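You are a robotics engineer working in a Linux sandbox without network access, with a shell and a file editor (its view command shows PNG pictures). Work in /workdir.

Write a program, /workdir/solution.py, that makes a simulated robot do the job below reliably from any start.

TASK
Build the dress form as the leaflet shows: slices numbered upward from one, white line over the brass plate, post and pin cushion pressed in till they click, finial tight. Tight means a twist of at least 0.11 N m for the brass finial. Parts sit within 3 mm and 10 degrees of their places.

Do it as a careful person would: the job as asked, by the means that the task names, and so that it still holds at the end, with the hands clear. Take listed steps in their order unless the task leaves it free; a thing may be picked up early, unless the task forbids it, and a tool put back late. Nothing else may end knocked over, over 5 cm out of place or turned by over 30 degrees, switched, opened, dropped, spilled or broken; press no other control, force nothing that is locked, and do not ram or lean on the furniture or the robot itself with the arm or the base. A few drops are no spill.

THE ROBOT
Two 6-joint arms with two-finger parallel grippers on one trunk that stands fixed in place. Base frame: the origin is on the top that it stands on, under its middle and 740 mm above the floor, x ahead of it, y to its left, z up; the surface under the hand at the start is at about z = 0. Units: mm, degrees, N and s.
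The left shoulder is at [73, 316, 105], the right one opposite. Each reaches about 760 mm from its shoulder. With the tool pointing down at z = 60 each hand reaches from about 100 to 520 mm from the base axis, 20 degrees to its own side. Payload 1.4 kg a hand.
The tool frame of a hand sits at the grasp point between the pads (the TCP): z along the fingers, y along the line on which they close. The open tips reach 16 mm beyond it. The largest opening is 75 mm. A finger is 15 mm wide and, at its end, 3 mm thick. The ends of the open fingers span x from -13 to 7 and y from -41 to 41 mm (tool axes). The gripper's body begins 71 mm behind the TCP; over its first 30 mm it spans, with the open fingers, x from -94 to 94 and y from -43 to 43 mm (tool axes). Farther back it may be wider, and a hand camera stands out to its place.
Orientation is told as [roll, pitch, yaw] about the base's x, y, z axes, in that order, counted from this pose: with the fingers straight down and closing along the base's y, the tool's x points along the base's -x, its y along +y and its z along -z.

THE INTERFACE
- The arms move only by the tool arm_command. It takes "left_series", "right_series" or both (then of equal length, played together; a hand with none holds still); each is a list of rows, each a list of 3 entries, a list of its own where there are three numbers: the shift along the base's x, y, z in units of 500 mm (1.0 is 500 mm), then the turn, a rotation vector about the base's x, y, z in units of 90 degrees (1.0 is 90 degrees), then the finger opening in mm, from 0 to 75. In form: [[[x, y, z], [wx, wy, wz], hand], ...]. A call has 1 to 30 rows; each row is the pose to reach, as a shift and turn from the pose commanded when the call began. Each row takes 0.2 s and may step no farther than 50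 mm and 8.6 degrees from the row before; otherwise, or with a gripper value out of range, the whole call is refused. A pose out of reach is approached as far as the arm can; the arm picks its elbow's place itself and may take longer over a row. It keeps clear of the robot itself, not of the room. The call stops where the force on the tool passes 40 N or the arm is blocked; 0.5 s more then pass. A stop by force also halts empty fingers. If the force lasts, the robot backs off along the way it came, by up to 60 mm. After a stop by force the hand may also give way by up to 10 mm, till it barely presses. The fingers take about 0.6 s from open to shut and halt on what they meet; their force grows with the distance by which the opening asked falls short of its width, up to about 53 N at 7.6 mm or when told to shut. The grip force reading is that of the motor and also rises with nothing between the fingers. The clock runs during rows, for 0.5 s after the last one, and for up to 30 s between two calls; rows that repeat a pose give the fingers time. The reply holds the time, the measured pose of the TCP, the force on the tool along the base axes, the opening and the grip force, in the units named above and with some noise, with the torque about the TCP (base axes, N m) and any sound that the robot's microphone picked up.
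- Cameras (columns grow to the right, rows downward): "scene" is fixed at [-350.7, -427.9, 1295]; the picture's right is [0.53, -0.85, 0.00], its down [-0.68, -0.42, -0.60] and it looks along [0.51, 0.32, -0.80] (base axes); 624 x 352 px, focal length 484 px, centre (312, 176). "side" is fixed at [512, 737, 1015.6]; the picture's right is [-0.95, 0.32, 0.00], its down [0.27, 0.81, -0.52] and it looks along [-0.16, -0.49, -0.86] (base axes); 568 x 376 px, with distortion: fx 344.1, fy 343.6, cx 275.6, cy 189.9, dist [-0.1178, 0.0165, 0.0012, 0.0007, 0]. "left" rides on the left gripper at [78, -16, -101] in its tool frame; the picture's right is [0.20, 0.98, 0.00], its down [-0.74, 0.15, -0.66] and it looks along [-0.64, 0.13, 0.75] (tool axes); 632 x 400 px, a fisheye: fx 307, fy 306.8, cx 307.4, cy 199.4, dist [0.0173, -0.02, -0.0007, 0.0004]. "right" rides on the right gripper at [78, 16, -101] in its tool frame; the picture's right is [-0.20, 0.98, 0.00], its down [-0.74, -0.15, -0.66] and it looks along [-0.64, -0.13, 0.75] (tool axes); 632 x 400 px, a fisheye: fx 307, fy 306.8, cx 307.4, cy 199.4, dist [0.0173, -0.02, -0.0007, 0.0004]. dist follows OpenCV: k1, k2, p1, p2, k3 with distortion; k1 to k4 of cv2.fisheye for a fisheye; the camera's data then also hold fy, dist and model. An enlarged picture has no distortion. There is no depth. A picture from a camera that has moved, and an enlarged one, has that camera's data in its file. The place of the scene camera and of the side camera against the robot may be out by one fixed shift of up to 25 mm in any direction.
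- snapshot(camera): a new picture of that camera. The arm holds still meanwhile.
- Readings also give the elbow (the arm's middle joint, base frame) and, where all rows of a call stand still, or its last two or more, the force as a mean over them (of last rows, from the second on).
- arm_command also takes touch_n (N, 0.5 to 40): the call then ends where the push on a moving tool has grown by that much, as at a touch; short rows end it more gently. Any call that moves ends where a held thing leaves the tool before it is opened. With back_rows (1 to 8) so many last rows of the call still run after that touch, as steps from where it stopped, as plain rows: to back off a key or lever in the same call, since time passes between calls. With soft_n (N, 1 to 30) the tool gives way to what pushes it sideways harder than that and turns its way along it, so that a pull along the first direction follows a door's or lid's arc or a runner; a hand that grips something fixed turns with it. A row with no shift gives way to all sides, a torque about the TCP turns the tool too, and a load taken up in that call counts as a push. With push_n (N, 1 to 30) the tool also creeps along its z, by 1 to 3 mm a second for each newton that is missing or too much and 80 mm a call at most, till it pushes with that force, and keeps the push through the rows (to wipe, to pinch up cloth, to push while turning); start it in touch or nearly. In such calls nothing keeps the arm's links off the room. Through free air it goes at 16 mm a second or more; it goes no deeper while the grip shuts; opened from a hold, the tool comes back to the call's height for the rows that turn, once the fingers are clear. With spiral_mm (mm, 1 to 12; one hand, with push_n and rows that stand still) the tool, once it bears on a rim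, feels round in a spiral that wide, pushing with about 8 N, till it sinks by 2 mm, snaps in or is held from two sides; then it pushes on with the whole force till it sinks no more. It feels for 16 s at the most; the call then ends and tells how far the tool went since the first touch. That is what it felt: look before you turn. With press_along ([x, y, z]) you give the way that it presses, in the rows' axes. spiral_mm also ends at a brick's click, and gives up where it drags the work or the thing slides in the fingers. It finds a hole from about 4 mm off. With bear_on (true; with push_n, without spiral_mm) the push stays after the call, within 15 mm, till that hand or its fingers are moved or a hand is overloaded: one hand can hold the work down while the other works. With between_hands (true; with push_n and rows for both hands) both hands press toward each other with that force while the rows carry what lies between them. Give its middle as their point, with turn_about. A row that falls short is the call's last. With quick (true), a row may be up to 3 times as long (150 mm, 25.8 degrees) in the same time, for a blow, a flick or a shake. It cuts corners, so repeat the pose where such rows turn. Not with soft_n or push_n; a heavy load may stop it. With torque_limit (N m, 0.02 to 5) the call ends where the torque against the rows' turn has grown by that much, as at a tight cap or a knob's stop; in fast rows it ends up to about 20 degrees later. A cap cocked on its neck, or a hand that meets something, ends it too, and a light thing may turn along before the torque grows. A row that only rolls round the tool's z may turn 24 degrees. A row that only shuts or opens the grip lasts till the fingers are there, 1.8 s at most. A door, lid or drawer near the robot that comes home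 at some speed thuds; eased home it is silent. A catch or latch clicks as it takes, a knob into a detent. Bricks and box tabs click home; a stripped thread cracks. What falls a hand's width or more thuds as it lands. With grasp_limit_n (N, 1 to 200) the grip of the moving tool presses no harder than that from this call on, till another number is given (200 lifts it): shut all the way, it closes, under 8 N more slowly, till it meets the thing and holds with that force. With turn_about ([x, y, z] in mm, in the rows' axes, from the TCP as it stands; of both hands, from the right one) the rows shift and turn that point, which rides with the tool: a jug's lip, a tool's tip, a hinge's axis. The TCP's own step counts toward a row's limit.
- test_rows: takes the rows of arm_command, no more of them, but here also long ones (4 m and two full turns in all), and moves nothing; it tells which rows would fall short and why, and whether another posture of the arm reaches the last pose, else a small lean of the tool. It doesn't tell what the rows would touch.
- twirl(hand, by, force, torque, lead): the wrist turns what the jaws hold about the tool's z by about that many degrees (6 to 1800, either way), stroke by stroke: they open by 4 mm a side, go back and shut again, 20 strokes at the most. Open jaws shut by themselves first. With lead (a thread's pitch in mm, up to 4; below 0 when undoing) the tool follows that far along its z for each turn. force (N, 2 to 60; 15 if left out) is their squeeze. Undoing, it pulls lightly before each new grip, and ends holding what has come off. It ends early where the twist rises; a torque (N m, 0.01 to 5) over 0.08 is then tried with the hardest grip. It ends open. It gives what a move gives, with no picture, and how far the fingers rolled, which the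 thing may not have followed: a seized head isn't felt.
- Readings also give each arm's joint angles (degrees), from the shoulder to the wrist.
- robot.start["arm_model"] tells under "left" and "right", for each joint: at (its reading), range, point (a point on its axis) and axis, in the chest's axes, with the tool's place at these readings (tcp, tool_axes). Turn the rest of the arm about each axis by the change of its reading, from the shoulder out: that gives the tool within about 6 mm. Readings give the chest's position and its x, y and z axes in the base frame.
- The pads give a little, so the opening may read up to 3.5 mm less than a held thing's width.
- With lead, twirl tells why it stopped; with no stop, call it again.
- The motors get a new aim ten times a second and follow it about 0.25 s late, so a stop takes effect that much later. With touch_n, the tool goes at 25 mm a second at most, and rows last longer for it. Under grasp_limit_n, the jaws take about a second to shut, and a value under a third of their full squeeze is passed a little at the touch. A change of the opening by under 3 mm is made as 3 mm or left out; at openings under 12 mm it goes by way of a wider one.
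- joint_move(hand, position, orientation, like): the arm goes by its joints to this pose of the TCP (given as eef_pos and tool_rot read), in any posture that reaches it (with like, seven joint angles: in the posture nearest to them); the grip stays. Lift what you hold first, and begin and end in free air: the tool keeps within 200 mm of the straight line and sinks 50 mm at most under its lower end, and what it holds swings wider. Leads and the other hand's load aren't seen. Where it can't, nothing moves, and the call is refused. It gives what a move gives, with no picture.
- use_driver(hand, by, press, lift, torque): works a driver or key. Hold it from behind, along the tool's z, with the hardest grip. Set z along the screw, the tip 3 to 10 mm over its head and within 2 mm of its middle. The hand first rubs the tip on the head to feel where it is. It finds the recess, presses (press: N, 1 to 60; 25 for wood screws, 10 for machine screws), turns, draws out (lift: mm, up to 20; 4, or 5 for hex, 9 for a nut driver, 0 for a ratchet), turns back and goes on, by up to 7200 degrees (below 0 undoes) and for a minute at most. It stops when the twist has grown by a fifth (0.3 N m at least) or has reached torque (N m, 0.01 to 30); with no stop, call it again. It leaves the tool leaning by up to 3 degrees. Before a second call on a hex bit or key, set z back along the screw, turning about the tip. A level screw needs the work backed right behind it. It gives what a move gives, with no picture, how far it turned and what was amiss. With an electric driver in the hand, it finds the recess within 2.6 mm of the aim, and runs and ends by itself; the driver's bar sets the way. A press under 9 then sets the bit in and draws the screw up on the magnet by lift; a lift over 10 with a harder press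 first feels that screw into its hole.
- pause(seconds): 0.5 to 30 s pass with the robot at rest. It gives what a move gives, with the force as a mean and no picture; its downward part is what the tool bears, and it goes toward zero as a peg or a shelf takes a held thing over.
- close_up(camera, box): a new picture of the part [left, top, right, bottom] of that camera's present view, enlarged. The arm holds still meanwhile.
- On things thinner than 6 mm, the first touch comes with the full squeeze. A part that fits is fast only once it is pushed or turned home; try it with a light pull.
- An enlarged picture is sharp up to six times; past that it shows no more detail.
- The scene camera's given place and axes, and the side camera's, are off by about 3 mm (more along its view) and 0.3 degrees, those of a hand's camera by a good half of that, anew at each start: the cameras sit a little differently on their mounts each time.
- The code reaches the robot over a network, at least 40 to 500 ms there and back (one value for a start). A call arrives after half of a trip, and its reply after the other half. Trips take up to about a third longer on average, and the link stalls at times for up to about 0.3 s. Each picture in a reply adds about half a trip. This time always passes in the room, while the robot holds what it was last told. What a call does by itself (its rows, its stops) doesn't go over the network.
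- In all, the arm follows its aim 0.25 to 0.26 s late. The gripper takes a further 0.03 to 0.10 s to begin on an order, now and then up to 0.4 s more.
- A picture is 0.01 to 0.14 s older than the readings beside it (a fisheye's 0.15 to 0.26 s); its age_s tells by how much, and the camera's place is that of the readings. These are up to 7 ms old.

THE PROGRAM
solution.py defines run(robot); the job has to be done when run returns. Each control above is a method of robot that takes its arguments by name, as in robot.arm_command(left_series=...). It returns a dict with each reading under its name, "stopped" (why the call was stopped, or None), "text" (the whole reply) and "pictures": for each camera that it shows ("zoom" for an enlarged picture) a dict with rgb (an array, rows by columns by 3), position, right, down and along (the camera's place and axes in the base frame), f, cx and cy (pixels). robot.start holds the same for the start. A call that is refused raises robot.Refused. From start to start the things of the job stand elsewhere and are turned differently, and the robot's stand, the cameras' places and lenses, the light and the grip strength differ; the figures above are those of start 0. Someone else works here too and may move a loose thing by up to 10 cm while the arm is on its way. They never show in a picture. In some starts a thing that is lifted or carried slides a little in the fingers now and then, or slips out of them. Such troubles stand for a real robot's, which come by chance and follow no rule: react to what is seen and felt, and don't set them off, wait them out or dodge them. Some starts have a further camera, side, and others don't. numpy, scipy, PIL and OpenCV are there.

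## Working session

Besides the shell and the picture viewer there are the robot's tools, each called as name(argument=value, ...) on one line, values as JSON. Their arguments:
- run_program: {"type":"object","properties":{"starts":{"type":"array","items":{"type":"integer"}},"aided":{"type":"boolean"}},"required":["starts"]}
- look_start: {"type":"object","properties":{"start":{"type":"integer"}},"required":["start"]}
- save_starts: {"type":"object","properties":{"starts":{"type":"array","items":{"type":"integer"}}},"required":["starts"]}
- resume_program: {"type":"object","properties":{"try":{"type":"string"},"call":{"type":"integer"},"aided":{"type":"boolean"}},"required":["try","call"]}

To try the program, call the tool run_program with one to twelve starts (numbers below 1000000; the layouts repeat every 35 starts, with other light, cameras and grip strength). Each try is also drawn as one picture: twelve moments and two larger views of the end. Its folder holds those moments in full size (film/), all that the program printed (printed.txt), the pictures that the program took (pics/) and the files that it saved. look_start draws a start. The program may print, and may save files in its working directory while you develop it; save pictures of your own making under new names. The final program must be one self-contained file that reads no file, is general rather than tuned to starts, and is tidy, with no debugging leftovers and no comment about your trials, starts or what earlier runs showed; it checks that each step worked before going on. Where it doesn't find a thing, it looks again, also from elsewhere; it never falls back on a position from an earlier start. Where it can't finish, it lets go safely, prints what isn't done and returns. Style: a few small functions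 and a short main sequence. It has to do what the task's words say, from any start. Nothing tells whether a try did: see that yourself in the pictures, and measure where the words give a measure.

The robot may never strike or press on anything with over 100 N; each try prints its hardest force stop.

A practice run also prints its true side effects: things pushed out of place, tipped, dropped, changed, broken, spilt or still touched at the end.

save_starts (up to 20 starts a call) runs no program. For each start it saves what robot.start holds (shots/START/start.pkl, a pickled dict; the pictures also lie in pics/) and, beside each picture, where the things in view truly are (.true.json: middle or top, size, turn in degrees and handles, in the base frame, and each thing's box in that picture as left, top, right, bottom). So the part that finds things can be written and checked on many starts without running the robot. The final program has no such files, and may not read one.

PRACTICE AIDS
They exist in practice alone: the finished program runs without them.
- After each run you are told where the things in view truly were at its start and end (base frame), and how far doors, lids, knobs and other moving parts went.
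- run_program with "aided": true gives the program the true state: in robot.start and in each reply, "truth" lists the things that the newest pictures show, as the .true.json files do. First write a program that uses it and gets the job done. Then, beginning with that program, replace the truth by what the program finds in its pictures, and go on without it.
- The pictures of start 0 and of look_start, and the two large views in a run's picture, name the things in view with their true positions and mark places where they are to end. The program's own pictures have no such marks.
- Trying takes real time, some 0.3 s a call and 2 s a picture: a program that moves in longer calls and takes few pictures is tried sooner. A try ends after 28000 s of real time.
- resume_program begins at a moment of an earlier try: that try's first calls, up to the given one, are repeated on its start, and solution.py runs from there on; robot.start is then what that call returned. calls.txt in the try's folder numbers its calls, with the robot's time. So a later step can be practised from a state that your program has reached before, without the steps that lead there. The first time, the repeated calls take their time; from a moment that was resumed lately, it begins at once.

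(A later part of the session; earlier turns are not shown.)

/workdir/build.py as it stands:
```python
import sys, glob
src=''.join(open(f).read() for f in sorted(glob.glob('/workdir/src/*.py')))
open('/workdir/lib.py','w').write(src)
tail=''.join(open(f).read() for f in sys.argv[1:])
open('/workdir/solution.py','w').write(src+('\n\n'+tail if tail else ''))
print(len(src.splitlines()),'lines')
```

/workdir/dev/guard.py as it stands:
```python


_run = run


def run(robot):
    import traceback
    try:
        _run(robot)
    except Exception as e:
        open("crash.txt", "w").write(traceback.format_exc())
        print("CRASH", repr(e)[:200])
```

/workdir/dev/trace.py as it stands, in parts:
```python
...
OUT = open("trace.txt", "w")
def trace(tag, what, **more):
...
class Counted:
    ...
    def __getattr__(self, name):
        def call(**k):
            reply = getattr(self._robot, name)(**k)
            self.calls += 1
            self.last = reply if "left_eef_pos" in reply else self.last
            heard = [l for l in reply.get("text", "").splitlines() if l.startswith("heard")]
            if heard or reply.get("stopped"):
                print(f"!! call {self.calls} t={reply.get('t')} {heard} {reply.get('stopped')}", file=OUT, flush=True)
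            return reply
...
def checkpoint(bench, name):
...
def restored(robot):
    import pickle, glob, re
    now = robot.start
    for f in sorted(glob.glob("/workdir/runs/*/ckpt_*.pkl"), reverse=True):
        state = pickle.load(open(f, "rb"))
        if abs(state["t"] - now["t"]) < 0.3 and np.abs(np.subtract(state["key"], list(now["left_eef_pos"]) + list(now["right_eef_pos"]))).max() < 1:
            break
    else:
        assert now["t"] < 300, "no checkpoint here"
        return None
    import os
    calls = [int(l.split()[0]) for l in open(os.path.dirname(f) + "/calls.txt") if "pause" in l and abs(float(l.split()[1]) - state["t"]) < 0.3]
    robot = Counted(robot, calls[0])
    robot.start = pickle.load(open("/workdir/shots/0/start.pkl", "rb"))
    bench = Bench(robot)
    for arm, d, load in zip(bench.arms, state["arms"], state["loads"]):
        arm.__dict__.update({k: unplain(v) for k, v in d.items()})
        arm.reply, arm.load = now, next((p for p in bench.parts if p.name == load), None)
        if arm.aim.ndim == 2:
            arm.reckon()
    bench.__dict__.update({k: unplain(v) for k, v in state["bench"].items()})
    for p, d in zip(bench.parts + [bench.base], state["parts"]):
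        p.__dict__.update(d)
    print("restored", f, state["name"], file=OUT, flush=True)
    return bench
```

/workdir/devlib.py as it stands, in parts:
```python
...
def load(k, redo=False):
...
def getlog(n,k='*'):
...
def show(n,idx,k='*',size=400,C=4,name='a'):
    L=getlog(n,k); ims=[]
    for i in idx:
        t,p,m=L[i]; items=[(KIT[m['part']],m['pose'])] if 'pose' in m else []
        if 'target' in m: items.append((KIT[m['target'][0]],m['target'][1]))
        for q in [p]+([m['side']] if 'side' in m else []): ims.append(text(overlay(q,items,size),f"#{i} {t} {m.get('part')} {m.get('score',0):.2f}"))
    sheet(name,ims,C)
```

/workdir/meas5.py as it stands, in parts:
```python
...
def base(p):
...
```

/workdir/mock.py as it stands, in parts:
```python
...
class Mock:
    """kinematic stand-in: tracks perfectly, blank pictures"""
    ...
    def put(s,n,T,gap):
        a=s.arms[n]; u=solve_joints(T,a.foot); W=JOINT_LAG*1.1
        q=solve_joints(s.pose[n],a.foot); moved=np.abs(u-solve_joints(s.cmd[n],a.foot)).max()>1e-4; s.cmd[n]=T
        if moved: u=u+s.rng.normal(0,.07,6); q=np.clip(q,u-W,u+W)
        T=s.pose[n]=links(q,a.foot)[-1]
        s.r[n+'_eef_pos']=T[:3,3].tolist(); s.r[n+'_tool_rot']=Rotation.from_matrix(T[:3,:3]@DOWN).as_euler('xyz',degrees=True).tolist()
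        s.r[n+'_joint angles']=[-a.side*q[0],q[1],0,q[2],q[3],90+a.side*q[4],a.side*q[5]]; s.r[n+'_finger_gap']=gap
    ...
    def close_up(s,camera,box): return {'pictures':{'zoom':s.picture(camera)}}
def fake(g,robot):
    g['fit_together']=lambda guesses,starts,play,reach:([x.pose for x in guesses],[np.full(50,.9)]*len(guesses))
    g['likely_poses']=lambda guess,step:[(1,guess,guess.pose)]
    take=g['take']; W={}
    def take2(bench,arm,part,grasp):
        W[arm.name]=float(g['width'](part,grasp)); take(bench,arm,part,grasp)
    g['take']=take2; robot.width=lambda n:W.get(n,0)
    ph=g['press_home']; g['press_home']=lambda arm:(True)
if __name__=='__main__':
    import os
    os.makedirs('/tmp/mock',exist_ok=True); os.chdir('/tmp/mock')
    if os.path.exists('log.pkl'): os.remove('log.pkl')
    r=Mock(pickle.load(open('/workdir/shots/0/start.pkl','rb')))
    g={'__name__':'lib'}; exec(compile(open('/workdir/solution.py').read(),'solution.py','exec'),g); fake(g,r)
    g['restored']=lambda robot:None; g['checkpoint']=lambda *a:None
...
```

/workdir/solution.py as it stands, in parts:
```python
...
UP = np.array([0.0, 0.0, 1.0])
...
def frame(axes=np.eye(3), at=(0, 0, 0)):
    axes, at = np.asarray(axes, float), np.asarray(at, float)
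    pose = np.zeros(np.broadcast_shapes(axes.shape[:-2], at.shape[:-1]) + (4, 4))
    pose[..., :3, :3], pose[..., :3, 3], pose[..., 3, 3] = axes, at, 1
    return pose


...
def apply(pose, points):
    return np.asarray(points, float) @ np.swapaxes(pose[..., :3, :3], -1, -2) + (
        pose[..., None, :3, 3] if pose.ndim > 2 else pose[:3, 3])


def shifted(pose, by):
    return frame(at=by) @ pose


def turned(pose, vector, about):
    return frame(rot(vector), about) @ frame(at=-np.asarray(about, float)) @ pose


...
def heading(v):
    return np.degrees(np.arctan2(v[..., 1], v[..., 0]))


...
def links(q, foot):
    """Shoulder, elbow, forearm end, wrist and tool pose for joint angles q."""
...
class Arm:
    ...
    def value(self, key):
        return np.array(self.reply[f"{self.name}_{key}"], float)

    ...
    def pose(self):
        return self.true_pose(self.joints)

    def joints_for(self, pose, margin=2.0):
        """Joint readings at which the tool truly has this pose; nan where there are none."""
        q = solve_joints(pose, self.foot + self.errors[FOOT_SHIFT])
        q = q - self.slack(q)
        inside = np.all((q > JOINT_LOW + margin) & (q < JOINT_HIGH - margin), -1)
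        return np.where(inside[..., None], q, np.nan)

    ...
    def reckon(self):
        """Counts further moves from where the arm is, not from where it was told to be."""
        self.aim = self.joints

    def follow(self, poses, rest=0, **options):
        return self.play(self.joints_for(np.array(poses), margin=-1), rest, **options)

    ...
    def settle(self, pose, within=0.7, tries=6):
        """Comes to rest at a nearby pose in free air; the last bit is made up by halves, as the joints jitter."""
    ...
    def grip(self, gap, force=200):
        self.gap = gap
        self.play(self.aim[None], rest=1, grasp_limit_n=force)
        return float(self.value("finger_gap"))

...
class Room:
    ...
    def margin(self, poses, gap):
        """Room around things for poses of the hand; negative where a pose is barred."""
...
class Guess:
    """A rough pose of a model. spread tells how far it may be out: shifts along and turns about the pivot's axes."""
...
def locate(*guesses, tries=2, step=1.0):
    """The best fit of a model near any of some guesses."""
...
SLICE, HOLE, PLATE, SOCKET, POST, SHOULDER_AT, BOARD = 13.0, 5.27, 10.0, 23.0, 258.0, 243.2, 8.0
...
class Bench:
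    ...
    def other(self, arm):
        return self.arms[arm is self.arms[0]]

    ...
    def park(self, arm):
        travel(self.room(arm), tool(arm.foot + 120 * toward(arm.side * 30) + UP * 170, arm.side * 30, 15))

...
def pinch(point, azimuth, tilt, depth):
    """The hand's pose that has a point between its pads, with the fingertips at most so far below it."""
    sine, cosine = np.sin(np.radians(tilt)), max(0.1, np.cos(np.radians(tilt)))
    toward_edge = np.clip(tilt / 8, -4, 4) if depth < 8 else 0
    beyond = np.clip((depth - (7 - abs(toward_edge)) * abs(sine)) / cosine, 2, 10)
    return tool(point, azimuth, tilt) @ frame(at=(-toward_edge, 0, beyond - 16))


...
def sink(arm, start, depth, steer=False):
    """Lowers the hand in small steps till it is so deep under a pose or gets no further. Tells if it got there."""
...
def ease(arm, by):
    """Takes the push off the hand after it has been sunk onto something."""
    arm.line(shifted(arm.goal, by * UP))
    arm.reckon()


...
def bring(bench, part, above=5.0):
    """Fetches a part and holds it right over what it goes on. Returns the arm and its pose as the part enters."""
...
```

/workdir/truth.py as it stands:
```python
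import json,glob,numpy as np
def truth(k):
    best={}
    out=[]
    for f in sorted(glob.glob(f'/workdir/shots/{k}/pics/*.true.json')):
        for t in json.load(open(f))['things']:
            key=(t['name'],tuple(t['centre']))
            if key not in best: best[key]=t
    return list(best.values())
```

```bash
cd /workdir && cat runs/027_start0/trace.txt runs/027_start0/crash.txt | cut -c1-200
```

```text
restored /workdir/runs/021_start0/ckpt_1023.pkl slice 11
== checkpoint call 1023 t=1315.6 cpu=1 before slice 11
restage left t=1314.5 [323.8 165.4 337.8] F[-0.6  0.1 -1.4] gap 24.6 part=slice 11 to=[264. -84.   8.] cost=6.3
#0 look slice 11 score 0.89 at [ 259.4 -219.9   11.5] lean 1 moved [ 1.4 -2.9  3.5] [-0.8  0.8 -0.6]
at left t=1337.8 [ 283.6 -215.5   35.6] F[-1.3  1.7  0.5] gap 43.7 off=[-0.8  0.3  0.8]
gripped left t=1339.4 [ 283.4 -216.7   35.6] F[-0.7  2.  -0.4] gap 35.4 want=36.3
#1 held slice 11 score 0.91 at [ 259.1 -196.8   65.8] lean 1 moved [ 0.  -1.7  0.3] [ 0.1 -0.1 -0.1]
#2 held slice 11 score 0.94 at [244.  -82.   66.8] lean 1 moved [-0.4  0.  -0.1] [-0.1  0.  -0.4]
put left t=1352.3 [260.9 -60.6  34. ] F[-0.6 -0.1  1.1] gap 35.4 off=[-0.6 -0.3 -1.9]
#3 look slice 11 score 0.89 at [261.7 -84.8  10. ] lean 1 moved [-2.3 -0.8  2. ] [-0.4  0.6 -0.4]
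fetch left t=1355.6 [240.5 -57.1  85.5] F[ 0.6  0.9 -0.1] gap 43.4 part=slice 11 cost=[7.5 7.1] tilt=45.0
#4 look slice 11 score 0.85 at [263.4 -85.3   9.9] lean 1 moved [ 1.7 -0.5 -0.1] [-0.2  0.1  0.1]
at left t=1370.6 [277.3 -81.1  33. ] F[ 0.1 -0.6 -0.2] gap 22.4 off=[-0.   0.1  0.9]
gripped left t=1372.3 [278.4 -80.8  33.3] F[-1.1  1.4  2.5] gap 13.8 want=15.4
#5 held slice 11 score 0.90 at [267.7 -60.2  64.5] lean 5 moved [ 0.1 -0.7  0.6] [-0.3  3.8  0.5]
#6 held slice 11 score 0.89 at [334.1 135.7 267.8] lean 1 moved [-0.2 -0.1 -0.4] [-0.4  0.5 -0.1]
#7 align slice 11 score 0.74 at [334.  135.7 267.8] lean 1 moved [-0.1  0.1  0. ] [-0.1  0.2  0. ] | post [335.4 135.4   6.1] 0.57
error left t=1392.3 [337.4 148.3 292. ] F[ 0.3  1.  -1.1] gap 13.4 error=[ 0.7 -1.2 -1.3] turn=[-0.4 -0.9 -0.1]
#8 held slice 11 score 0.91 at [335.  135.1 269.6] lean 0 moved [-0.5  0.2  0.5] [-0.2 -0.2 -0. ]
#9 align slice 11 score 0.83 at [335.  135.1 269.6] lean 0 moved [-0.  0.  0.] [-0.1  0.1  0. ] | post [335.5 135.5   6.7] 0.67
error left t=1397.5 [338.3 147.2 293.4] F[ 2.2 -0.5  1.7] gap 13.4 error=[ 0.6 -0.1 -0.1] turn=[ 0.2 -0.1  0.3]
sink left t=1399.0 [337.9 148.  292. ] F[-1.2  0.  -2.2] gap 13.4 depth=-3.5 lead=2.1 off=[-1.1  0.5] turn=[-0.4 -0.2 -0. ]
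sink left t=1400.3 [338.9 146.7 288.1] F[1.6 0.7 1.4] gap 13.4 depth=0.4 lead=1.7 off=[-0.  -0.9] turn=[-0.5 -0.3 -0.2]
sink left t=1401.6 [338.6 147.4 285.5] F[-1.4  0.7 -1.3] gap 13.4 depth=3.0 lead=2.6 off=[-0.3 -0.1] turn=[-0.4 -0.4 -0.5]
sink left t=1402.8 [339.4 148.2 281. ] F[-0.2  0.1 -1.7] gap 13.4 depth=7.5 lead=1.6 off=[0.5 0.6] turn=[-0.6 -0.2 -0.3]
#10 seat slice 11 score 0.74 at [336.  136.2 198. ] lean 0 moved [ 0.5  0.7 -0.6] [-0.1  0.2  0. ]
#11 seat slice 11 score 0.81 at [336.  136.2 202.3] lean 1 moved [0.6 0.7 3.6] [ 0.1  0.7 -0.3]
== checkpoint call 1085 t=1407.3 cpu=11 before slice 12
restage left t=1405.9 [321.4 162.4 332.6] F[-0.3  0.7  0.6] gap 20.3 part=slice 12 to=[376. 428.   8.] cost=11.6
#12 look slice 12 score 0.85 at [466.  107.5  -0.6] lean 1 moved [ 6.  -0.5 -0.6] [-0.5  0.9 -0.9]
at left t=1424.1 [466.3 107.9  16.3] F[ 0.6 -0.4  0.3] gap 48.3 off=[-0.3 -0.5  0.4]
gripped left t=1425.6 [466.3 107.9  16.3] F[-0.3 -0.6 -0.3] gap 34.2 want=36.5
#13 held slice 12 score 0.72 at [463.3 108.2  58.3] lean 1 moved [ 1.2  1.  -0.6] [-0.3  0.1  0. ]
#14 held slice 12 score 0.76 at [377.3 428.   69.7] lean 1 moved [ 0.4  0.2 -0.6] [ 0.3 -0.2  0. ]
put left t=1441.8 [376.6 428.2  26.8] F[ 0.4  0.4 -0.1] gap 34.2 off=[-2.4 -0.2 -0.4]
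#15 look slice 12 score 0.84 at [377.3 428.1   6.6] lean 1 moved [ 1.3  0.1 -1.4] [-0.3  1.1 -0.1]
fetch left t=1445.1 [371.5 425.3  85.1] F[-0.1 -0.1 -0.5] gap 48.2 part=slice 12 cost=[4.7 4.4] tilt=40.0
#16 look slice 12 score 0.78 at [377.9 429.5   6. ] lean 1 moved [ 0.6  1.4 -0.6] [ 0.1 -0.4  0.1]
at left t=1455.4 [377.9 417.6  29.8] F[-0.3  0.1  0. ] gap 18.2 off=[-0.3 -0.2  1.3]
gripped left t=1457.0 [378.7 417.9  29.3] F[ 0.  -0.6  2.5] gap 9.4 want=11.0
#17 held slice 12 score 0.74 at [355.7 421.   61.7] lean 2 moved [0.9 0.8 0.3] [1.1 0.6 0.2]
#18 held slice 12 score 0.77 at [335.8 134.9 268.9] lean 1 moved [ 0.4 -0.  -1. ] [ 0.8 -0.7 -0.1]
#19 align slice 12 score 0.62 at [336.1 134.7 268.7] lean 2 moved [ 0.3 -0.2 -0.1] [ 0.2 -0.3 -0.1] | post [335.2 135.7   6.7] 0.54
error left t=1468.2 [324.2 130.7 293. ] F[ 0.  -0.6  1.2] gap 9.4 error=[ 0.1  1.2 -1. ] turn=[ 0.1  1.5 -0.4]
#20 held slice 12 score 0.85 at [335.4 135.3 270.7] lean 0 moved [ 0.2 -0.1  0.6] [ 0.1 -0.2 -0.1]
#21 align slice 12 score 0.83 at [335.3 135.5 270.7] lean 0 moved [-0.2  0.2 -0. ] [0.3 0.2 0.1] | post [335.9 136.6   6.7] 0.68
error left t=1473.6 [323.9 131.9 294.6] F[0.6 0.2 0.6] gap 9.4 error=[1.3 0.3 1.1] turn=[ 0.   0.3 -0.1]
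#22 held slice 12 score 0.82 at [335.6 136.7 269.6] lean 0 moved [ 0.   0.  -0.4] [-0.3 -0.1 -0.2]
#23 align slice 12 score 0.80 at [335.4 136.8 269.6] lean 0 moved [-0.2  0.1 -0. ] [0.2 0.2 0.1] | post [335.7 136.8   6.3] 0.62
error left t=1476.0 [324.1 133.1 293.8] F[ 0.6 -0.4  1.3] gap 9.4 error=[ 0.2 -0.2  0.3] turn=[ 0.1  0.2 -0. ]
sink left t=1477.5 [325.  134.2 290.6] F[ 0.7 -0.5 -0.1] gap 9.4 depth=-2.0 lead=0.3 off=[0.5 1.1] turn=[ 0.1 -0.1 -0. ]
sink left t=1478.3 [324.5 133.6 286.2] F[0.4 0.1 1.6] gap 9.4 depth=2.4 lead=0.0 off=[-0.1  0.5] turn=[ 0.1 -0.1 -0. ]
sink left t=1479.1 [324.1 133.4 283.8] F[ 0.   0.9 -0.8] gap 9.4 depth=4.8 lead=1.1 off=[-0.5  0.3] turn=[ 0.  -0.1  0.2]
sink left t=1479.8 [324.8 132.8 280. ] F[0.9 0.2 1.3] gap 9.4 depth=8.6 lead=0.5 off=[ 0.2 -0.2] turn=[0.1 0.1 0.2]
#24 seat slice 12 score 0.77 at [335.9 136.5 211.1] lean 0 moved [ 0.2 -0.3 -0.2] [-0.   0.3  0.4]
#25 seat slice 12 score 0.81 at [336.8 136.6 215. ] lean 1 moved [ 1.1 -0.3  3.6] [ 0.1  0.8 -0.3]
== checkpoint call 1143 t=1484.3 cpu=25 before neck
restage right t=1386.2 [246.9   6.4 263.9] F[ 0.  -0.9 -0.5] gap 75.0 part=neck to=[248.  -4.   8.] cost=2.8
#26 look neck score 0.80 at [ 316.3 -275.3    6.5] lean 23 moved [-0.7  0.7 -1.1] [-0.1  0.4  0. ]
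at right t=1498.7 [ 314.1 -283.9   24.3] F[-0.2 -1.7  0.4] gap 40.0 off=[-0.1 -0.3 -0.5]
gripped right t=1500.2 [ 314.1 -283.3   23.3] F[ 0.4 -0.3  1.2] gap 26.9 want=28.0
#27 held neck score 0.80 at [ 306.5 -287.7   62.9] lean 23 moved [ 0.8  1.1 -1. ] [-0.   0.1  0. ]
#28 held neck score 0.78 at [240.8  -5.7  66.7] lean 0 moved [ 0.  -0.2 -0.2] [ 0.  0. -0.]
put right t=1514.0 [244.9  -4.9  29.4] F[ 0.1 -0.2  2.7] gap 26.9 off=[-0.6 -0.6 -1.2]
#29 look neck score 0.80 at [248.3  -3.1  10.5] lean 0 moved [0.3 0.9 2.5] [-0.1  0.4  0. ]
fetch left t=1506.5 [163.3 360.  173.8] F[ 0.3 -0.7  1.3] gap 18.4 part=neck cost=[0.4 0. ] tilt=40.0
#30 look neck score 0.82 at [246.8  -6.5   9.5] lean 1 moved [-1.5 -3.3 -1. ] [-0.1  0.3  0. ]
at left t=1540.9 [240.   -8.6  27.9] F[0.3 0.1 0. ] gap 40.3 off=[ 0.3 -0.   0.4]
gripped left t=1542.5 [239.6  -8.4  27.7] F[0.  0.7 0.9] gap 26.1 want=28.0
#31 held neck score 0.80 at [227.2 -10.1  65.7] lean 1 moved [-0.9 -0.3  0.2] [-0.   0.2  0. ]
#32 held neck score 0.66 at [335.4 137.6 268.9] lean 0 moved [-0.2  0.3  0. ] [0.  0.2 0. ]
#33 align neck score 0.72 at [335.5 137.7 268.9] lean 0 moved [0.  0.1 0. ] [ 0. -0.  0.] | post [335.7 137.    6.4] 0.70
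error left t=1555.0 [329.6 140.4 286.8] F[ 0.2  0.6 -0.3] gap 26.1 error=[-0.7  0.2 -0.5] turn=[-0.   0.3  0.1]
sink left t=1556.5 [328.8 139.6 284.4] F[ 0.6  0.9 -0.4] gap 26.1 depth=-2.2 lead=1.2 off=[-1.  -0.2] turn=[ 0.  0. -0.]
sink left t=1557.3 [330.4 140.  280.6] F[0.6 0.1 0. ] gap 26.1 depth=1.7 lead=0.8 off=[0.6 0.2] turn=[0.1 0.2 0.1]
sink left t=1558.0 [329.4 139.9 276.7] F[-0.4 -0.2 -1.1] gap 26.1 depth=5.5 lead=0.5 off=[-0.3  0.1] turn=[ 0.   0.1 -0. ]
sink left t=1558.8 [330.3 139.5 274.2] F[-0.1 -0.9  2.1] gap 26.1 depth=8.0 lead=1.5 off=[ 0.5 -0.3] turn=[-0.   0.1 -0. ]
sink left t=1559.6 [329.9 139.6 271.3] F[-0.1  0.2  0.8] gap 26.1 depth=10.9 lead=1.1 off=[ 0.2 -0.2] turn=[ 0.   0.1 -0. ]
sink left t=1560.3 [329.8 139.1 267.8] F[ 1.  -0.3  1.1] gap 26.1 depth=14.4 lead=0.0 off=[ 0.  -0.7] turn=[ 0.   0.2 -0. ]
sink left t=1561.1 [329.3 140.  267.4] F[ 0.6 -0.6  1.2] gap 26.1 depth=14.8 lead=3.1 off=[-0.5  0.2] turn=[-0.4 -0.4 -0. ]
sink left t=1561.9 [328.8 139.9 262.2] F[-0.2  0.4  1.3] gap 26.1 depth=20.0 lead=1.4 off=[-1.   0.1] turn=[-0.1 -0.1 -0. ]
sink left t=1562.7 [329.2 139.8 259.4] F[0.6 0.3 0.6] gap 26.1 depth=22.9 lead=1.0 off=[-0.6  0. ] turn=[-0.   0.1 -0. ]
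down left t=1564.0 [329.3 139.8 243.5] F[ 0.8 -1.   2.1] gap 26.1 depth=38.7 want=39.0 off=[-0.4  0. ] stopped=None
#34 seat neck score 0.70 at [335.7 136.1 224.8] lean 0 moved [-0.1 -0.9  0.4] [-0.2  0.2  0. ]
#35 seat neck score 0.00 at [335.7 137.  224.4] lean 0 moved [0. 0. 0.] [0. 0. 0.]
== checkpoint call 1201 t=1568.7 cpu=36 before neck ring
fetch left t=1567.3 [312.1 149.1 296.3] F[-0.8  0.2 -0.9] gap 40.2 part=neck ring cost=[0.4 0. ] tilt=40.0
#36 look neck ring score 0.73 at [467.8 329.9   5.8] lean 1 moved [-0.2 -0.1 -2.2] [0.1 1.  0. ]
at left t=1585.3 [463.3 333.7  22.2] F[-1.5 -0.3 -1.1] gap 44.2 off=[ 1.  -0.7  0.8]
gripped left t=1587.1 [463.1 333.5  22.1] F[-1.2 -0.1  0. ] gap 30.9 want=32.0
#37 held neck ring score 0.76 at [453.8 343.7  61.5] lean 1 moved [ 0.2  0.3 -0.9] [-0.2 -0.1 -0. ]
#38 held neck ring score 0.75 at [336.6 136.8 269.5] lean 0 moved [ 0.4 -0.2  0.2] [ 0.  -0.1 -0. ]
#39 align neck ring score 0.74 at [336.9 136.7 269.4] lean 0 moved [ 0.3 -0.1 -0.1] [-0.  -0.1 -0. ] | post [334.7 136.7   6.9] 0.64
error left t=1597.6 [330.8 139.4 286.5] F[-0.1  0.2  0. ] gap 30.9 error=[ 2.2 -0.6 -0.5] turn=[ 0.  -0.4  0.3]
#40 held neck ring score 0.77 at [334.7 136.2 270.1] lean 0 moved [ 0.3 -0.1 -0.3] [-0. -0.  0.]
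#41 align neck ring score 0.74 at [335.1 136.  270. ] lean 0 moved [ 0.4 -0.2 -0.1] [-0.  -0.1 -0. ] | post [334.1 137.    7.1] 0.63
error left t=1603.7 [328.3 139.  287.5] F[-0.5  0.3 -0.9] gap 30.9 error=[ 0.7 -1.2 -0.1] turn=[-0.1 -0.2  0. ]
sink left t=1605.1 [327.5 139.7 284.4] F[ 1.1 -1.   1. ] gap 30.9 depth=-1.8 lead=0.4 off=[ 0.1 -0.3] turn=[-0.2 -0.  -0.3]
sink left t=1605.8 [328.2 140.1 280.3] F[-0.6 -1.1  0.1] gap 30.9 depth=2.3 lead=0.0 off=[0.9 0.1] turn=[-0.2 -0.  -0.3]
sink left t=1606.6 [328.3 139.2 276.6] F[ 1.  -1.6  1.2] gap 30.9 depth=6.0 lead=0.0 off=[ 0.9 -0.8] turn=[-0.2 -0.  -0.4]
sink left t=1607.4 [327.8 139.3 273.5] F[ 0.5 -1.7  0.7] gap 30.9 depth=9.1 lead=0.4 off=[ 0.4 -0.7] turn=[-0.1 -0.1 -0.3]
sink left t=1608.2 [326.9 139.9 269.5] F[-0.1  0.2  0.1] gap 30.9 depth=13.1 lead=0.0 off=[-0.4 -0.1] turn=[-0.2 -0.  -0.4]
sink left t=1608.9 [328.2 140.  267.5] F[1.  0.2 0.6] gap 30.9 depth=15.1 lead=1.5 off=[0.8 0. ] turn=[-0.3 -0.4 -0.3]
sink left t=1609.7 [328.6 138.9 265.8] F[1.8 0.  1.4] gap 30.9 depth=16.8 lead=3.3 off=[ 1.2 -1.1] turn=[-0.5 -0.9 -0.4]
sink left t=1610.5 [328.9 139.9 260.2] F[0.4 0.4 1.1] gap 30.9 depth=22.4 lead=1.2 off=[ 1.6 -0.1] turn=[-0.3 -0.7 -0.2]
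down left t=1611.2 [328.7 139.6 260.2] F[-0.5  0.2 -0.5] gap 30.9 depth=22.4 want=21.0 off=[ 1.3 -0.4] stopped=None
#42 seat neck ring score 0.59 at [334.7 136.5 242.4] lean 0 moved [ 0.6 -0.5 -0.7] [0.1 0.4 0. ]
#43 seat neck ring score 0.00 at [334.1 137.  243.1] lean 0 moved [0. 0. 0.] [0. 0. 0.]
== checkpoint call 1241 t=1615.7 cpu=41 before endcat: runs/027_start0/crash.txt: No such file or directory
```

```bash
cd /workdir && cat > dev/e6.py <<'EOF'
def swing_range(bench, arm, hand, axis, gap):
    angles = np.arange(-120, 121, 4.0)
    poses = np.array([turned(hand, UP * a, axis) for a in angles])
    room = bench.room(arm, *bench.parts[-3:], bench.post)
    ok = (room.margin(poses, gap) >= 8) & np.isfinite(arm.joints_for(poses, 5)[:, 0]) & np.isfinite(arm.joints_for(shifted(poses, -14 * UP), 5)[:, 0])
    labels, _ = ndimage.label(ok)
    best = labels == np.bincount(labels[ok]).argmax() if ok.any() else ok
    return (angles[best].min(), angles[best].max()) if ok.any() else (0, 0)


def run(robot):
    bench = restored(robot)
    part = bench.finial
    if not any(arm.load for arm in bench.arms):
        arm, entry = bring(bench, part)
        bench.entry = entry
        checkpoint(bench, "finial over post")
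    arm, entry = next(arm for arm in bench.arms if arm.load), bench.entry
    axis = apply(bench.base.pose, UP * POST)
    bench.park(bench.other(arm))
    for tilt in (35, 40, 50, 60, 70, 80, 90):
        print("range", tilt, swing_range(bench, arm, pinch(axis + UP * 8, heading(axis - arm.foot), tilt, 6), axis, 32), file=OUT, flush=True)
    low, high = swing_range(bench, arm, entry, axis, 32)
    print("range", low, high, file=OUT, flush=True)
    sink(arm, entry, 0, steer=True)
    sink(arm, entry, 16)
    trace("sunk", arm.close_up(axis, 40), part="finial", pose=arm.pose @ arm.held)
    ease(arm, 8)
    hand = arm.pose
    at = 0
    for stroke in range(6):
        for to in np.linspace(at, low, 3)[1:]:
            arm.follow([shifted(turned(hand, UP * a, axis), -2 * UP) for a in np.linspace(at, to, 8)], rest=1, torque_limit=0.2)
            at = to
            trace("swing", arm, a=to, depth=(entry - arm.pose)[2, 3], Tz=100 * arm.value("wrist_torque"), off=(arm.pose - turned(hand, UP * to, axis))[:3, 3])
        arm.grip(34)
        picture = arm.close_up(axis, 40)
        fit = locate(Guess(part, frame(at=axis - 5 * UP), [picture], (2, 2, 6, 1, 1, 0.1)))
        trace("finial", picture, part="finial", pose=fit.pose, score=fit.score, was=frame(at=axis))
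        hand = shifted(hand, UP * (fit.pose - hand @ arm.held)[2, 3])
        arm.reckon()
        arm.follow([turned(hand, UP * a, axis) for a in np.linspace(low, high, 16)], rest=1)
        arm.settle(turned(hand, UP * high, axis), 1, 3)
        arm.grip(0, 30)
        at = high
    arm.grip(34)
    checkpoint(bench, "six strokes")
EOF
python3 build.py dev/trace.py dev/w0.py dev/e6.py dev/guard.py; cat > mock2.py <<'EOF'
"""mock run from a checkpoint: python3 mock2.py runs/027_start0/ckpt_1241.pkl"""
import sys, os
from mock import *
f=os.path.abspath(sys.argv[1]); os.makedirs('/tmp/mock',exist_ok=True); os.chdir('/tmp/mock')
if os.path.exists('log.pkl'): os.remove('log.pkl')
st=pickle.load(open(f,'rb')); start=pickle.load(open('/workdir/shots/0/start.pkl','rb'))
r=Mock(start)
for n,d in zip(('left','right'),st['arms']):
    T=links(d['aim'][1],r.arms[n].foot)[-1]; r.pose[n]=T; r.put(n,T,d['gap'][1] or 22); r.r[n+'_eef_pos']=st['key'][3*(n=='right'):][:3]
r.r['t']=st['t']; r.start={**start,**r.r}
g={'__name__':'lib'}; exec(compile(open('/workdir/solution.py').read(),'solution.py','exec'),g); fake(g,r)
g['checkpoint']=lambda *a:None
(g.get('_run') or g['run'])(r); print('calls',r.calls)
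EOF
export OMP_NUM_THREADS=1 OPENBLAS_NUM_THREADS=1; python3 mock2.py runs/027_start0/ckpt_1241.pkl; grep range /tmp/mock/trace.txt
```

```text
1617 lines
calls 63
range 35 (np.float64(-24.0), np.float64(24.0))
range 40 (np.float64(-36.0), np.float64(36.0))
range 50 (np.float64(-48.0), np.float64(48.0))
range 60 (np.float64(-52.0), np.float64(52.0))
range 70 (np.float64(-56.0), np.float64(56.0))
range 80 (np.float64(-56.0), np.float64(56.0))
range 90 (np.float64(-48.0), np.float64(48.0))
range -44.0 40.0
```

resume_program(try="027_start0", call=1241)

```text
start 0: the program ran to its end; ended at 1762 s after 101 calls; force stops 0; side effects: none; picture: runs/028_start0/film.png
truly, at the start (base frame, mm): brass collar middle [584.0, 397.0, 5.0], turned -152.0 degrees; turned stem middle [600.0, -292.0, 15.0], turned 14.0 degrees; blue body slice middle [243.0, -68.0, 15.0], turned 54.0 degrees; pink body slice middle [332.0, 273.0, 15.0], turned -9.0 degrees; yellow body slice middle [367.0, -18.0, 15.0], turned 0.0 degrees; green body slice middle [367.0, 396.0, 15.0], turned 0.0 degrees; blue body slice middle [433.0, 593.0, 7.0], turned -63.0 degrees; pink body slice middle [508.0, -137.0, 15.0], turned 161.0 degrees; yellow body slice middle [136.0, 63.0, 7.0], turned 14.0 degrees; green body slice middle [367.0, 495.0, 15.0], turned 180.0 degrees; blue body slice middle [367.0, -120.0, 15.0], turned 0.0 degrees; pink body slice middle [142.0, 191.0, 7.0], turned -175.0 degrees; yellow body slice middle [262.0, -210.0, 15.0], turned 180.0 degrees; green body slice middle [463.0, 122.0, 7.0], turned 22.0 degrees; linen neck middle [324.0, -270.0, 14.0], turned 30.0 degrees; neck ring middle [457.0, 344.0, 12.0], turned -170.0 degrees
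truly, at the end (base frame, mm): blue body slice middle [329.0, 147.0, 77.0], turned -41.0 degrees; pink body slice middle [329.0, 147.0, 90.0], turned -41.0 degrees; yellow body slice middle [329.0, 147.0, 103.0], turned -41.0 degrees; green body slice middle [328.0, 146.0, 116.0], turned -42.0 degrees; blue body slice middle [328.0, 144.0, 129.0], turned -41.0 degrees; pink body slice middle [327.0, 144.0, 142.0], turned -41.0 degrees; yellow body slice middle [326.0, 144.0, 155.0], turned -41.0 degrees; green body slice middle [325.0, 141.0, 168.0], turned -41.0 degrees; blue body slice middle [325.0, 142.0, 180.0], turned -42.0 degrees; pink body slice middle [325.0, 142.0, 193.0], turned -43.0 degrees; yellow body slice middle [328.0, 145.0, 206.0], turned -40.0 degrees; green body slice middle [329.0, 146.0, 219.0], turned -41.0 degrees; linen neck middle [328.0, 145.0, 235.0], turned -26.0 degrees; neck ring middle [328.0, 145.0, 248.0], turned -152.0 degrees; square post middle [328.0, 145.0, 137.0], turned -41.0 degrees; brass finial middle [328.0, 145.0, 275.0], turned 10.0 degrees
```

```bash
cd /workdir && cat runs/028_start0/trace.txt runs/028_start0/crash.txt | cut -c1-200;  python3 -c "
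from devlib import *
n=len(getlog(28)); show(28,range(max(0,n-11),n),size=380)"
```

```text
restored /workdir/runs/027_start0/ckpt_1241.pkl end
fetch left t=1615.7 [309.2 149.5 314.7] F[-0.3  0.7 -1.3] gap 43.8 part=finial cost=[0.8 0.1] tilt=45.0
#0 look finial score 0.58 at [ 463.6 -220.7    9.6] lean 1 moved [ 1.6 -2.7  1.6] [-0.1  0.6 -0. ]
at left t=1632.7 [ 457.4 -211.8   44.6] F[-1.5 -1.   0.2] gap 35.8 off=[ -5.3   1.6 -15.5]
gripped left t=1633.9 [ 458.1 -211.8   43.5] F[-0.6  0.2  0.3] gap 22.1 want=24.0
#1 held finial score 0.67 at [ 444.5 -200.5   49.8] lean 21 moved [-7.6  8.2  3.3] [14.2 14.7  0.1]
#2 held finial score 0.90 at [336.8 135.7 270.7] lean 21 moved [ 3.  -1.2  0.8] [ -8.4 -18.9   0.2]
#3 align finial score 0.56 at [336.8 135.7 270.8] lean 21 moved [ 0. -0.  0.] [-0.  -0.1  0. ] | post [335.6 141.9   7.1] 0.38
error left t=1651.7 [324.7 141.  298.9] F[-0.1  0.3 -1. ] gap 22.1 error=[-0.7 -6.3  0.7] turn=[-13.7 -15.5   0.1]
#4 held finial score 0.85 at [335.6 142.  268.4] lean 0 moved [ 0.   0.1 -0.4] [ 0.1 -0.2 -0. ]
#5 align finial score 0.53 at [335.2 142.1 268.5] lean 0 moved [-0.3  0.2  0.2] [-0.1 -0.1 -0. ] | post [334.1 137.9   7.5] 0.46
error left t=1658.8 [333.6 142.7 299.8] F[ 0.8  0.3 -1.2] gap 22.1 error=[ 2.3  3.7 -2. ] turn=[ 0.1  0.1 -0. ]
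#6 held finial score 0.82 at [334.5 138.5 271.1] lean 0 moved [0.2 0.2 0.1] [ 0.  -0.2 -0.1]
#7 align finial score 0.49 at [334.4 138.5 271.2] lean 1 moved [-0.1  0.1  0.1] [-0.1 -0.  -0. ] | post [333.8 138.    7.7] 0.47
error left t=1665.1 [332.4 139.  302.3] F[ 0.  -0.7  0.3] gap 22.1 error=[0.7 0.3 0.4] turn=[-0.4 -0.4 -0.1]
== checkpoint call 1283 t=1666.6 cpu=6 before finial over post
range 35 (np.float64(-24.0), np.float64(24.0))
range 40 (np.float64(-36.0), np.float64(36.0))
range 50 (np.float64(-48.0), np.float64(48.0))
range 60 (np.float64(-52.0), np.float64(52.0))
range 70 (np.float64(-56.0), np.float64(56.0))
range 80 (np.float64(-56.0), np.float64(56.0))
range 90 (np.float64(-48.0), np.float64(48.0))
range -40.0 36.0
sink left t=1673.9 [331.9 138.4 300. ] F[ 0.7 -0.2 -0.2] gap 22.1 depth=-3.1 lead=1.2 off=[-0.2 -0. ] turn=[-0.2 -0.3 -0. ]
sink left t=1674.6 [332.3 138.  296. ] F[-0.6  0.2  0.3] gap 22.1 depth=0.9 lead=0.7 off=[ 0.2 -0.4] turn=[-0.3 -0.4  0.1]
sink left t=1675.4 [332.7 137.8 295.2] F[ 0.5 -0.3  2.4] gap 22.1 depth=1.7 lead=2.7 off=[ 0.6 -0.6] turn=[-0.5 -0.8  0.2]
sink left t=1676.2 [332.1 137.7 295. ] F[0.4 0.5 1. ] gap 22.1 depth=1.8 lead=6.1 off=[ 0.  -0.7] turn=[-0.8 -1.4  0.1]
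sink left t=1676.9 [332.6 137.3 294.4] F[-0.4 -0.5  0.9] gap 22.1 depth=2.4 lead=9.0 off=[ 0.5 -1.1] turn=[-1.1 -1.8  0.1]
sink left t=1677.7 [334.8 136.7 290.5] F[1.1 0.9 2.8] gap 22.1 depth=6.4 lead=8.5 off=[ 2.7 -1.7] turn=[-1.1 -2.2  0.2]
sink left t=1678.5 [335.1 136.9 290.3] F[-1.2  0.   3.6] gap 22.1 depth=6.5 lead=11.9 off=[ 3.  -1.5] turn=[-1.5 -2.8  0.2]
sink left t=1679.2 [334.8 136.6 290. ] F[-0.2  0.8  3.4] gap 22.1 depth=6.9 lead=15.0 off=[ 2.7 -1.8] turn=[-1.8 -3.5  0.1]
#8 sunk finial score 0.00 at [338.4 135.2 259.1] lean 4
swing left t=1682.5 [334.9 136.6 290.3] F[-0.6  1.7  1.7] gap 22.1 a=-20.0 depth=6.6 Tz=[-19.  14.   1.] off=[0.5 0.1 0.1]
swing left t=1684.8 [334.1 135.5 290.4] F[-0.7  0.8  3.6] gap 22.1 a=-40.0 depth=6.5 Tz=[-7. 23. -3.] off=[ 0.2 -0.8  0.2]
#9 finial finial score 0.53 at [334.8 137.3 260. ] lean 0 moved [ 1.  -0.7 -5.7] [0. 0. 0.]
!! call 1301 t=1692.7 [] stopped in row 1 (left hand): the held thing left the tool; the commanded pose is now the measured one
swing left t=1695.1 [341.  136.  298.5] F[ 0.6 -0.2  1.3] gap 0.0 a=-2.0 depth=-1.6 Tz=[0. 2. 5.] off=[ 6.1 -0.7  7.4]
swing left t=1697.5 [341.5 133.  297.4] F[-0.8 -1.8  1.1] gap 0.0 a=-40.0 depth=-0.5 Tz=[-1. -4.  1.] off=[ 7.7 -3.3  6.3]
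#10 finial finial score 0.70 at [335.6 137.2 259.8] lean 0 moved [ 1.7 -0.9 -6. ] [-0.1  0.3 -0. ]
!! call 1309 t=1706.4 [] stopped in row 1 (left hand): the held thing left the tool; the commanded pose is now the measured one
swing left t=1708.7 [341.2 135.8 298.2] F[ 1.6 -1.2  2.6] gap 0.0 a=-2.0 depth=-1.3 Tz=[3. 3. 2.] off=[ 6.3 -0.9  7.4]
swing left t=1711.1 [340.9 133.3 297.4] F[ 0.2 -0.6  1.2] gap 0.0 a=-40.0 depth=-0.5 Tz=[ 3. -1. -1.] off=[ 7.1 -3.1  6.6]
#11 finial finial score 0.72 at [335.5 136.9 259.8] lean 0 moved [ 1.7 -1.1 -6. ] [-0.   0.2  0. ]
swing left t=1723.2 [335.6 136.7 292. ] F[0.2 0.2 1.1] gap 22.1 a=-2.0 depth=4.9 Tz=[-11.   5.   3.] off=[ 0.7 -0.   1.2]
swing left t=1725.5 [335.5 136.6 291.5] F[ 0.6 -0.1 -0.7] gap 22.2 a=-40.0 depth=5.3 Tz=[-8.  9.  5.] off=[1.6 0.2 0.8]
#12 finial finial score 0.67 at [335.1 137.  259.7] lean 0 moved [ 1.3 -1.1 -6. ] [-0.   0.2 -0. ]
swing left t=1736.3 [335.3 137.3 289.5] F[-0.3 -0.5  0.1] gap 22.7 a=-2.0 depth=7.4 Tz=[-3.  7.  4.] off=[ 0.4  0.6 -1.2]
swing left t=1738.7 [335.4 137.2 289.5] F[-0.3  0.5 -0.7] gap 22.7 a=-40.0 depth=7.3 Tz=[-7. 10.  3.] off=[ 1.6  0.9 -1.2]
#13 finial finial score 0.64 at [335.6 137.2 259.6] lean 0 moved [ 1.7 -0.8 -6.1] [ 0.   0.2 -0. ]
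swing left t=1749.7 [335.  137.4 291.3] F[0.7 1.  0.4] gap 22.2 a=-2.0 depth=5.6 Tz=[-9.  8.  4.] off=[0.1 0.7 0.7]
swing left t=1752.0 [335.  137.4 291.1] F[0.9 0.3 0.3] gap 22.2 a=-40.0 depth=5.8 Tz=[-5. 11.  5.] off=[1.1 1.1 0.5]
#14 finial finial score 0.70 at [335.5 136.9 259.2] lean 0 moved [ 1.6 -1.1 -6.6] [-0.   0.2 -0. ]
!! call 1340 t=1759.8 [] stopped in row 2 (left hand): the held thing left the tool; the commanded pose is now the measured one
== checkpoint call 1342 t=1762.0 cpu=9 before six strokescat: runs/028_start0/crash.txt: No such file or directory
```

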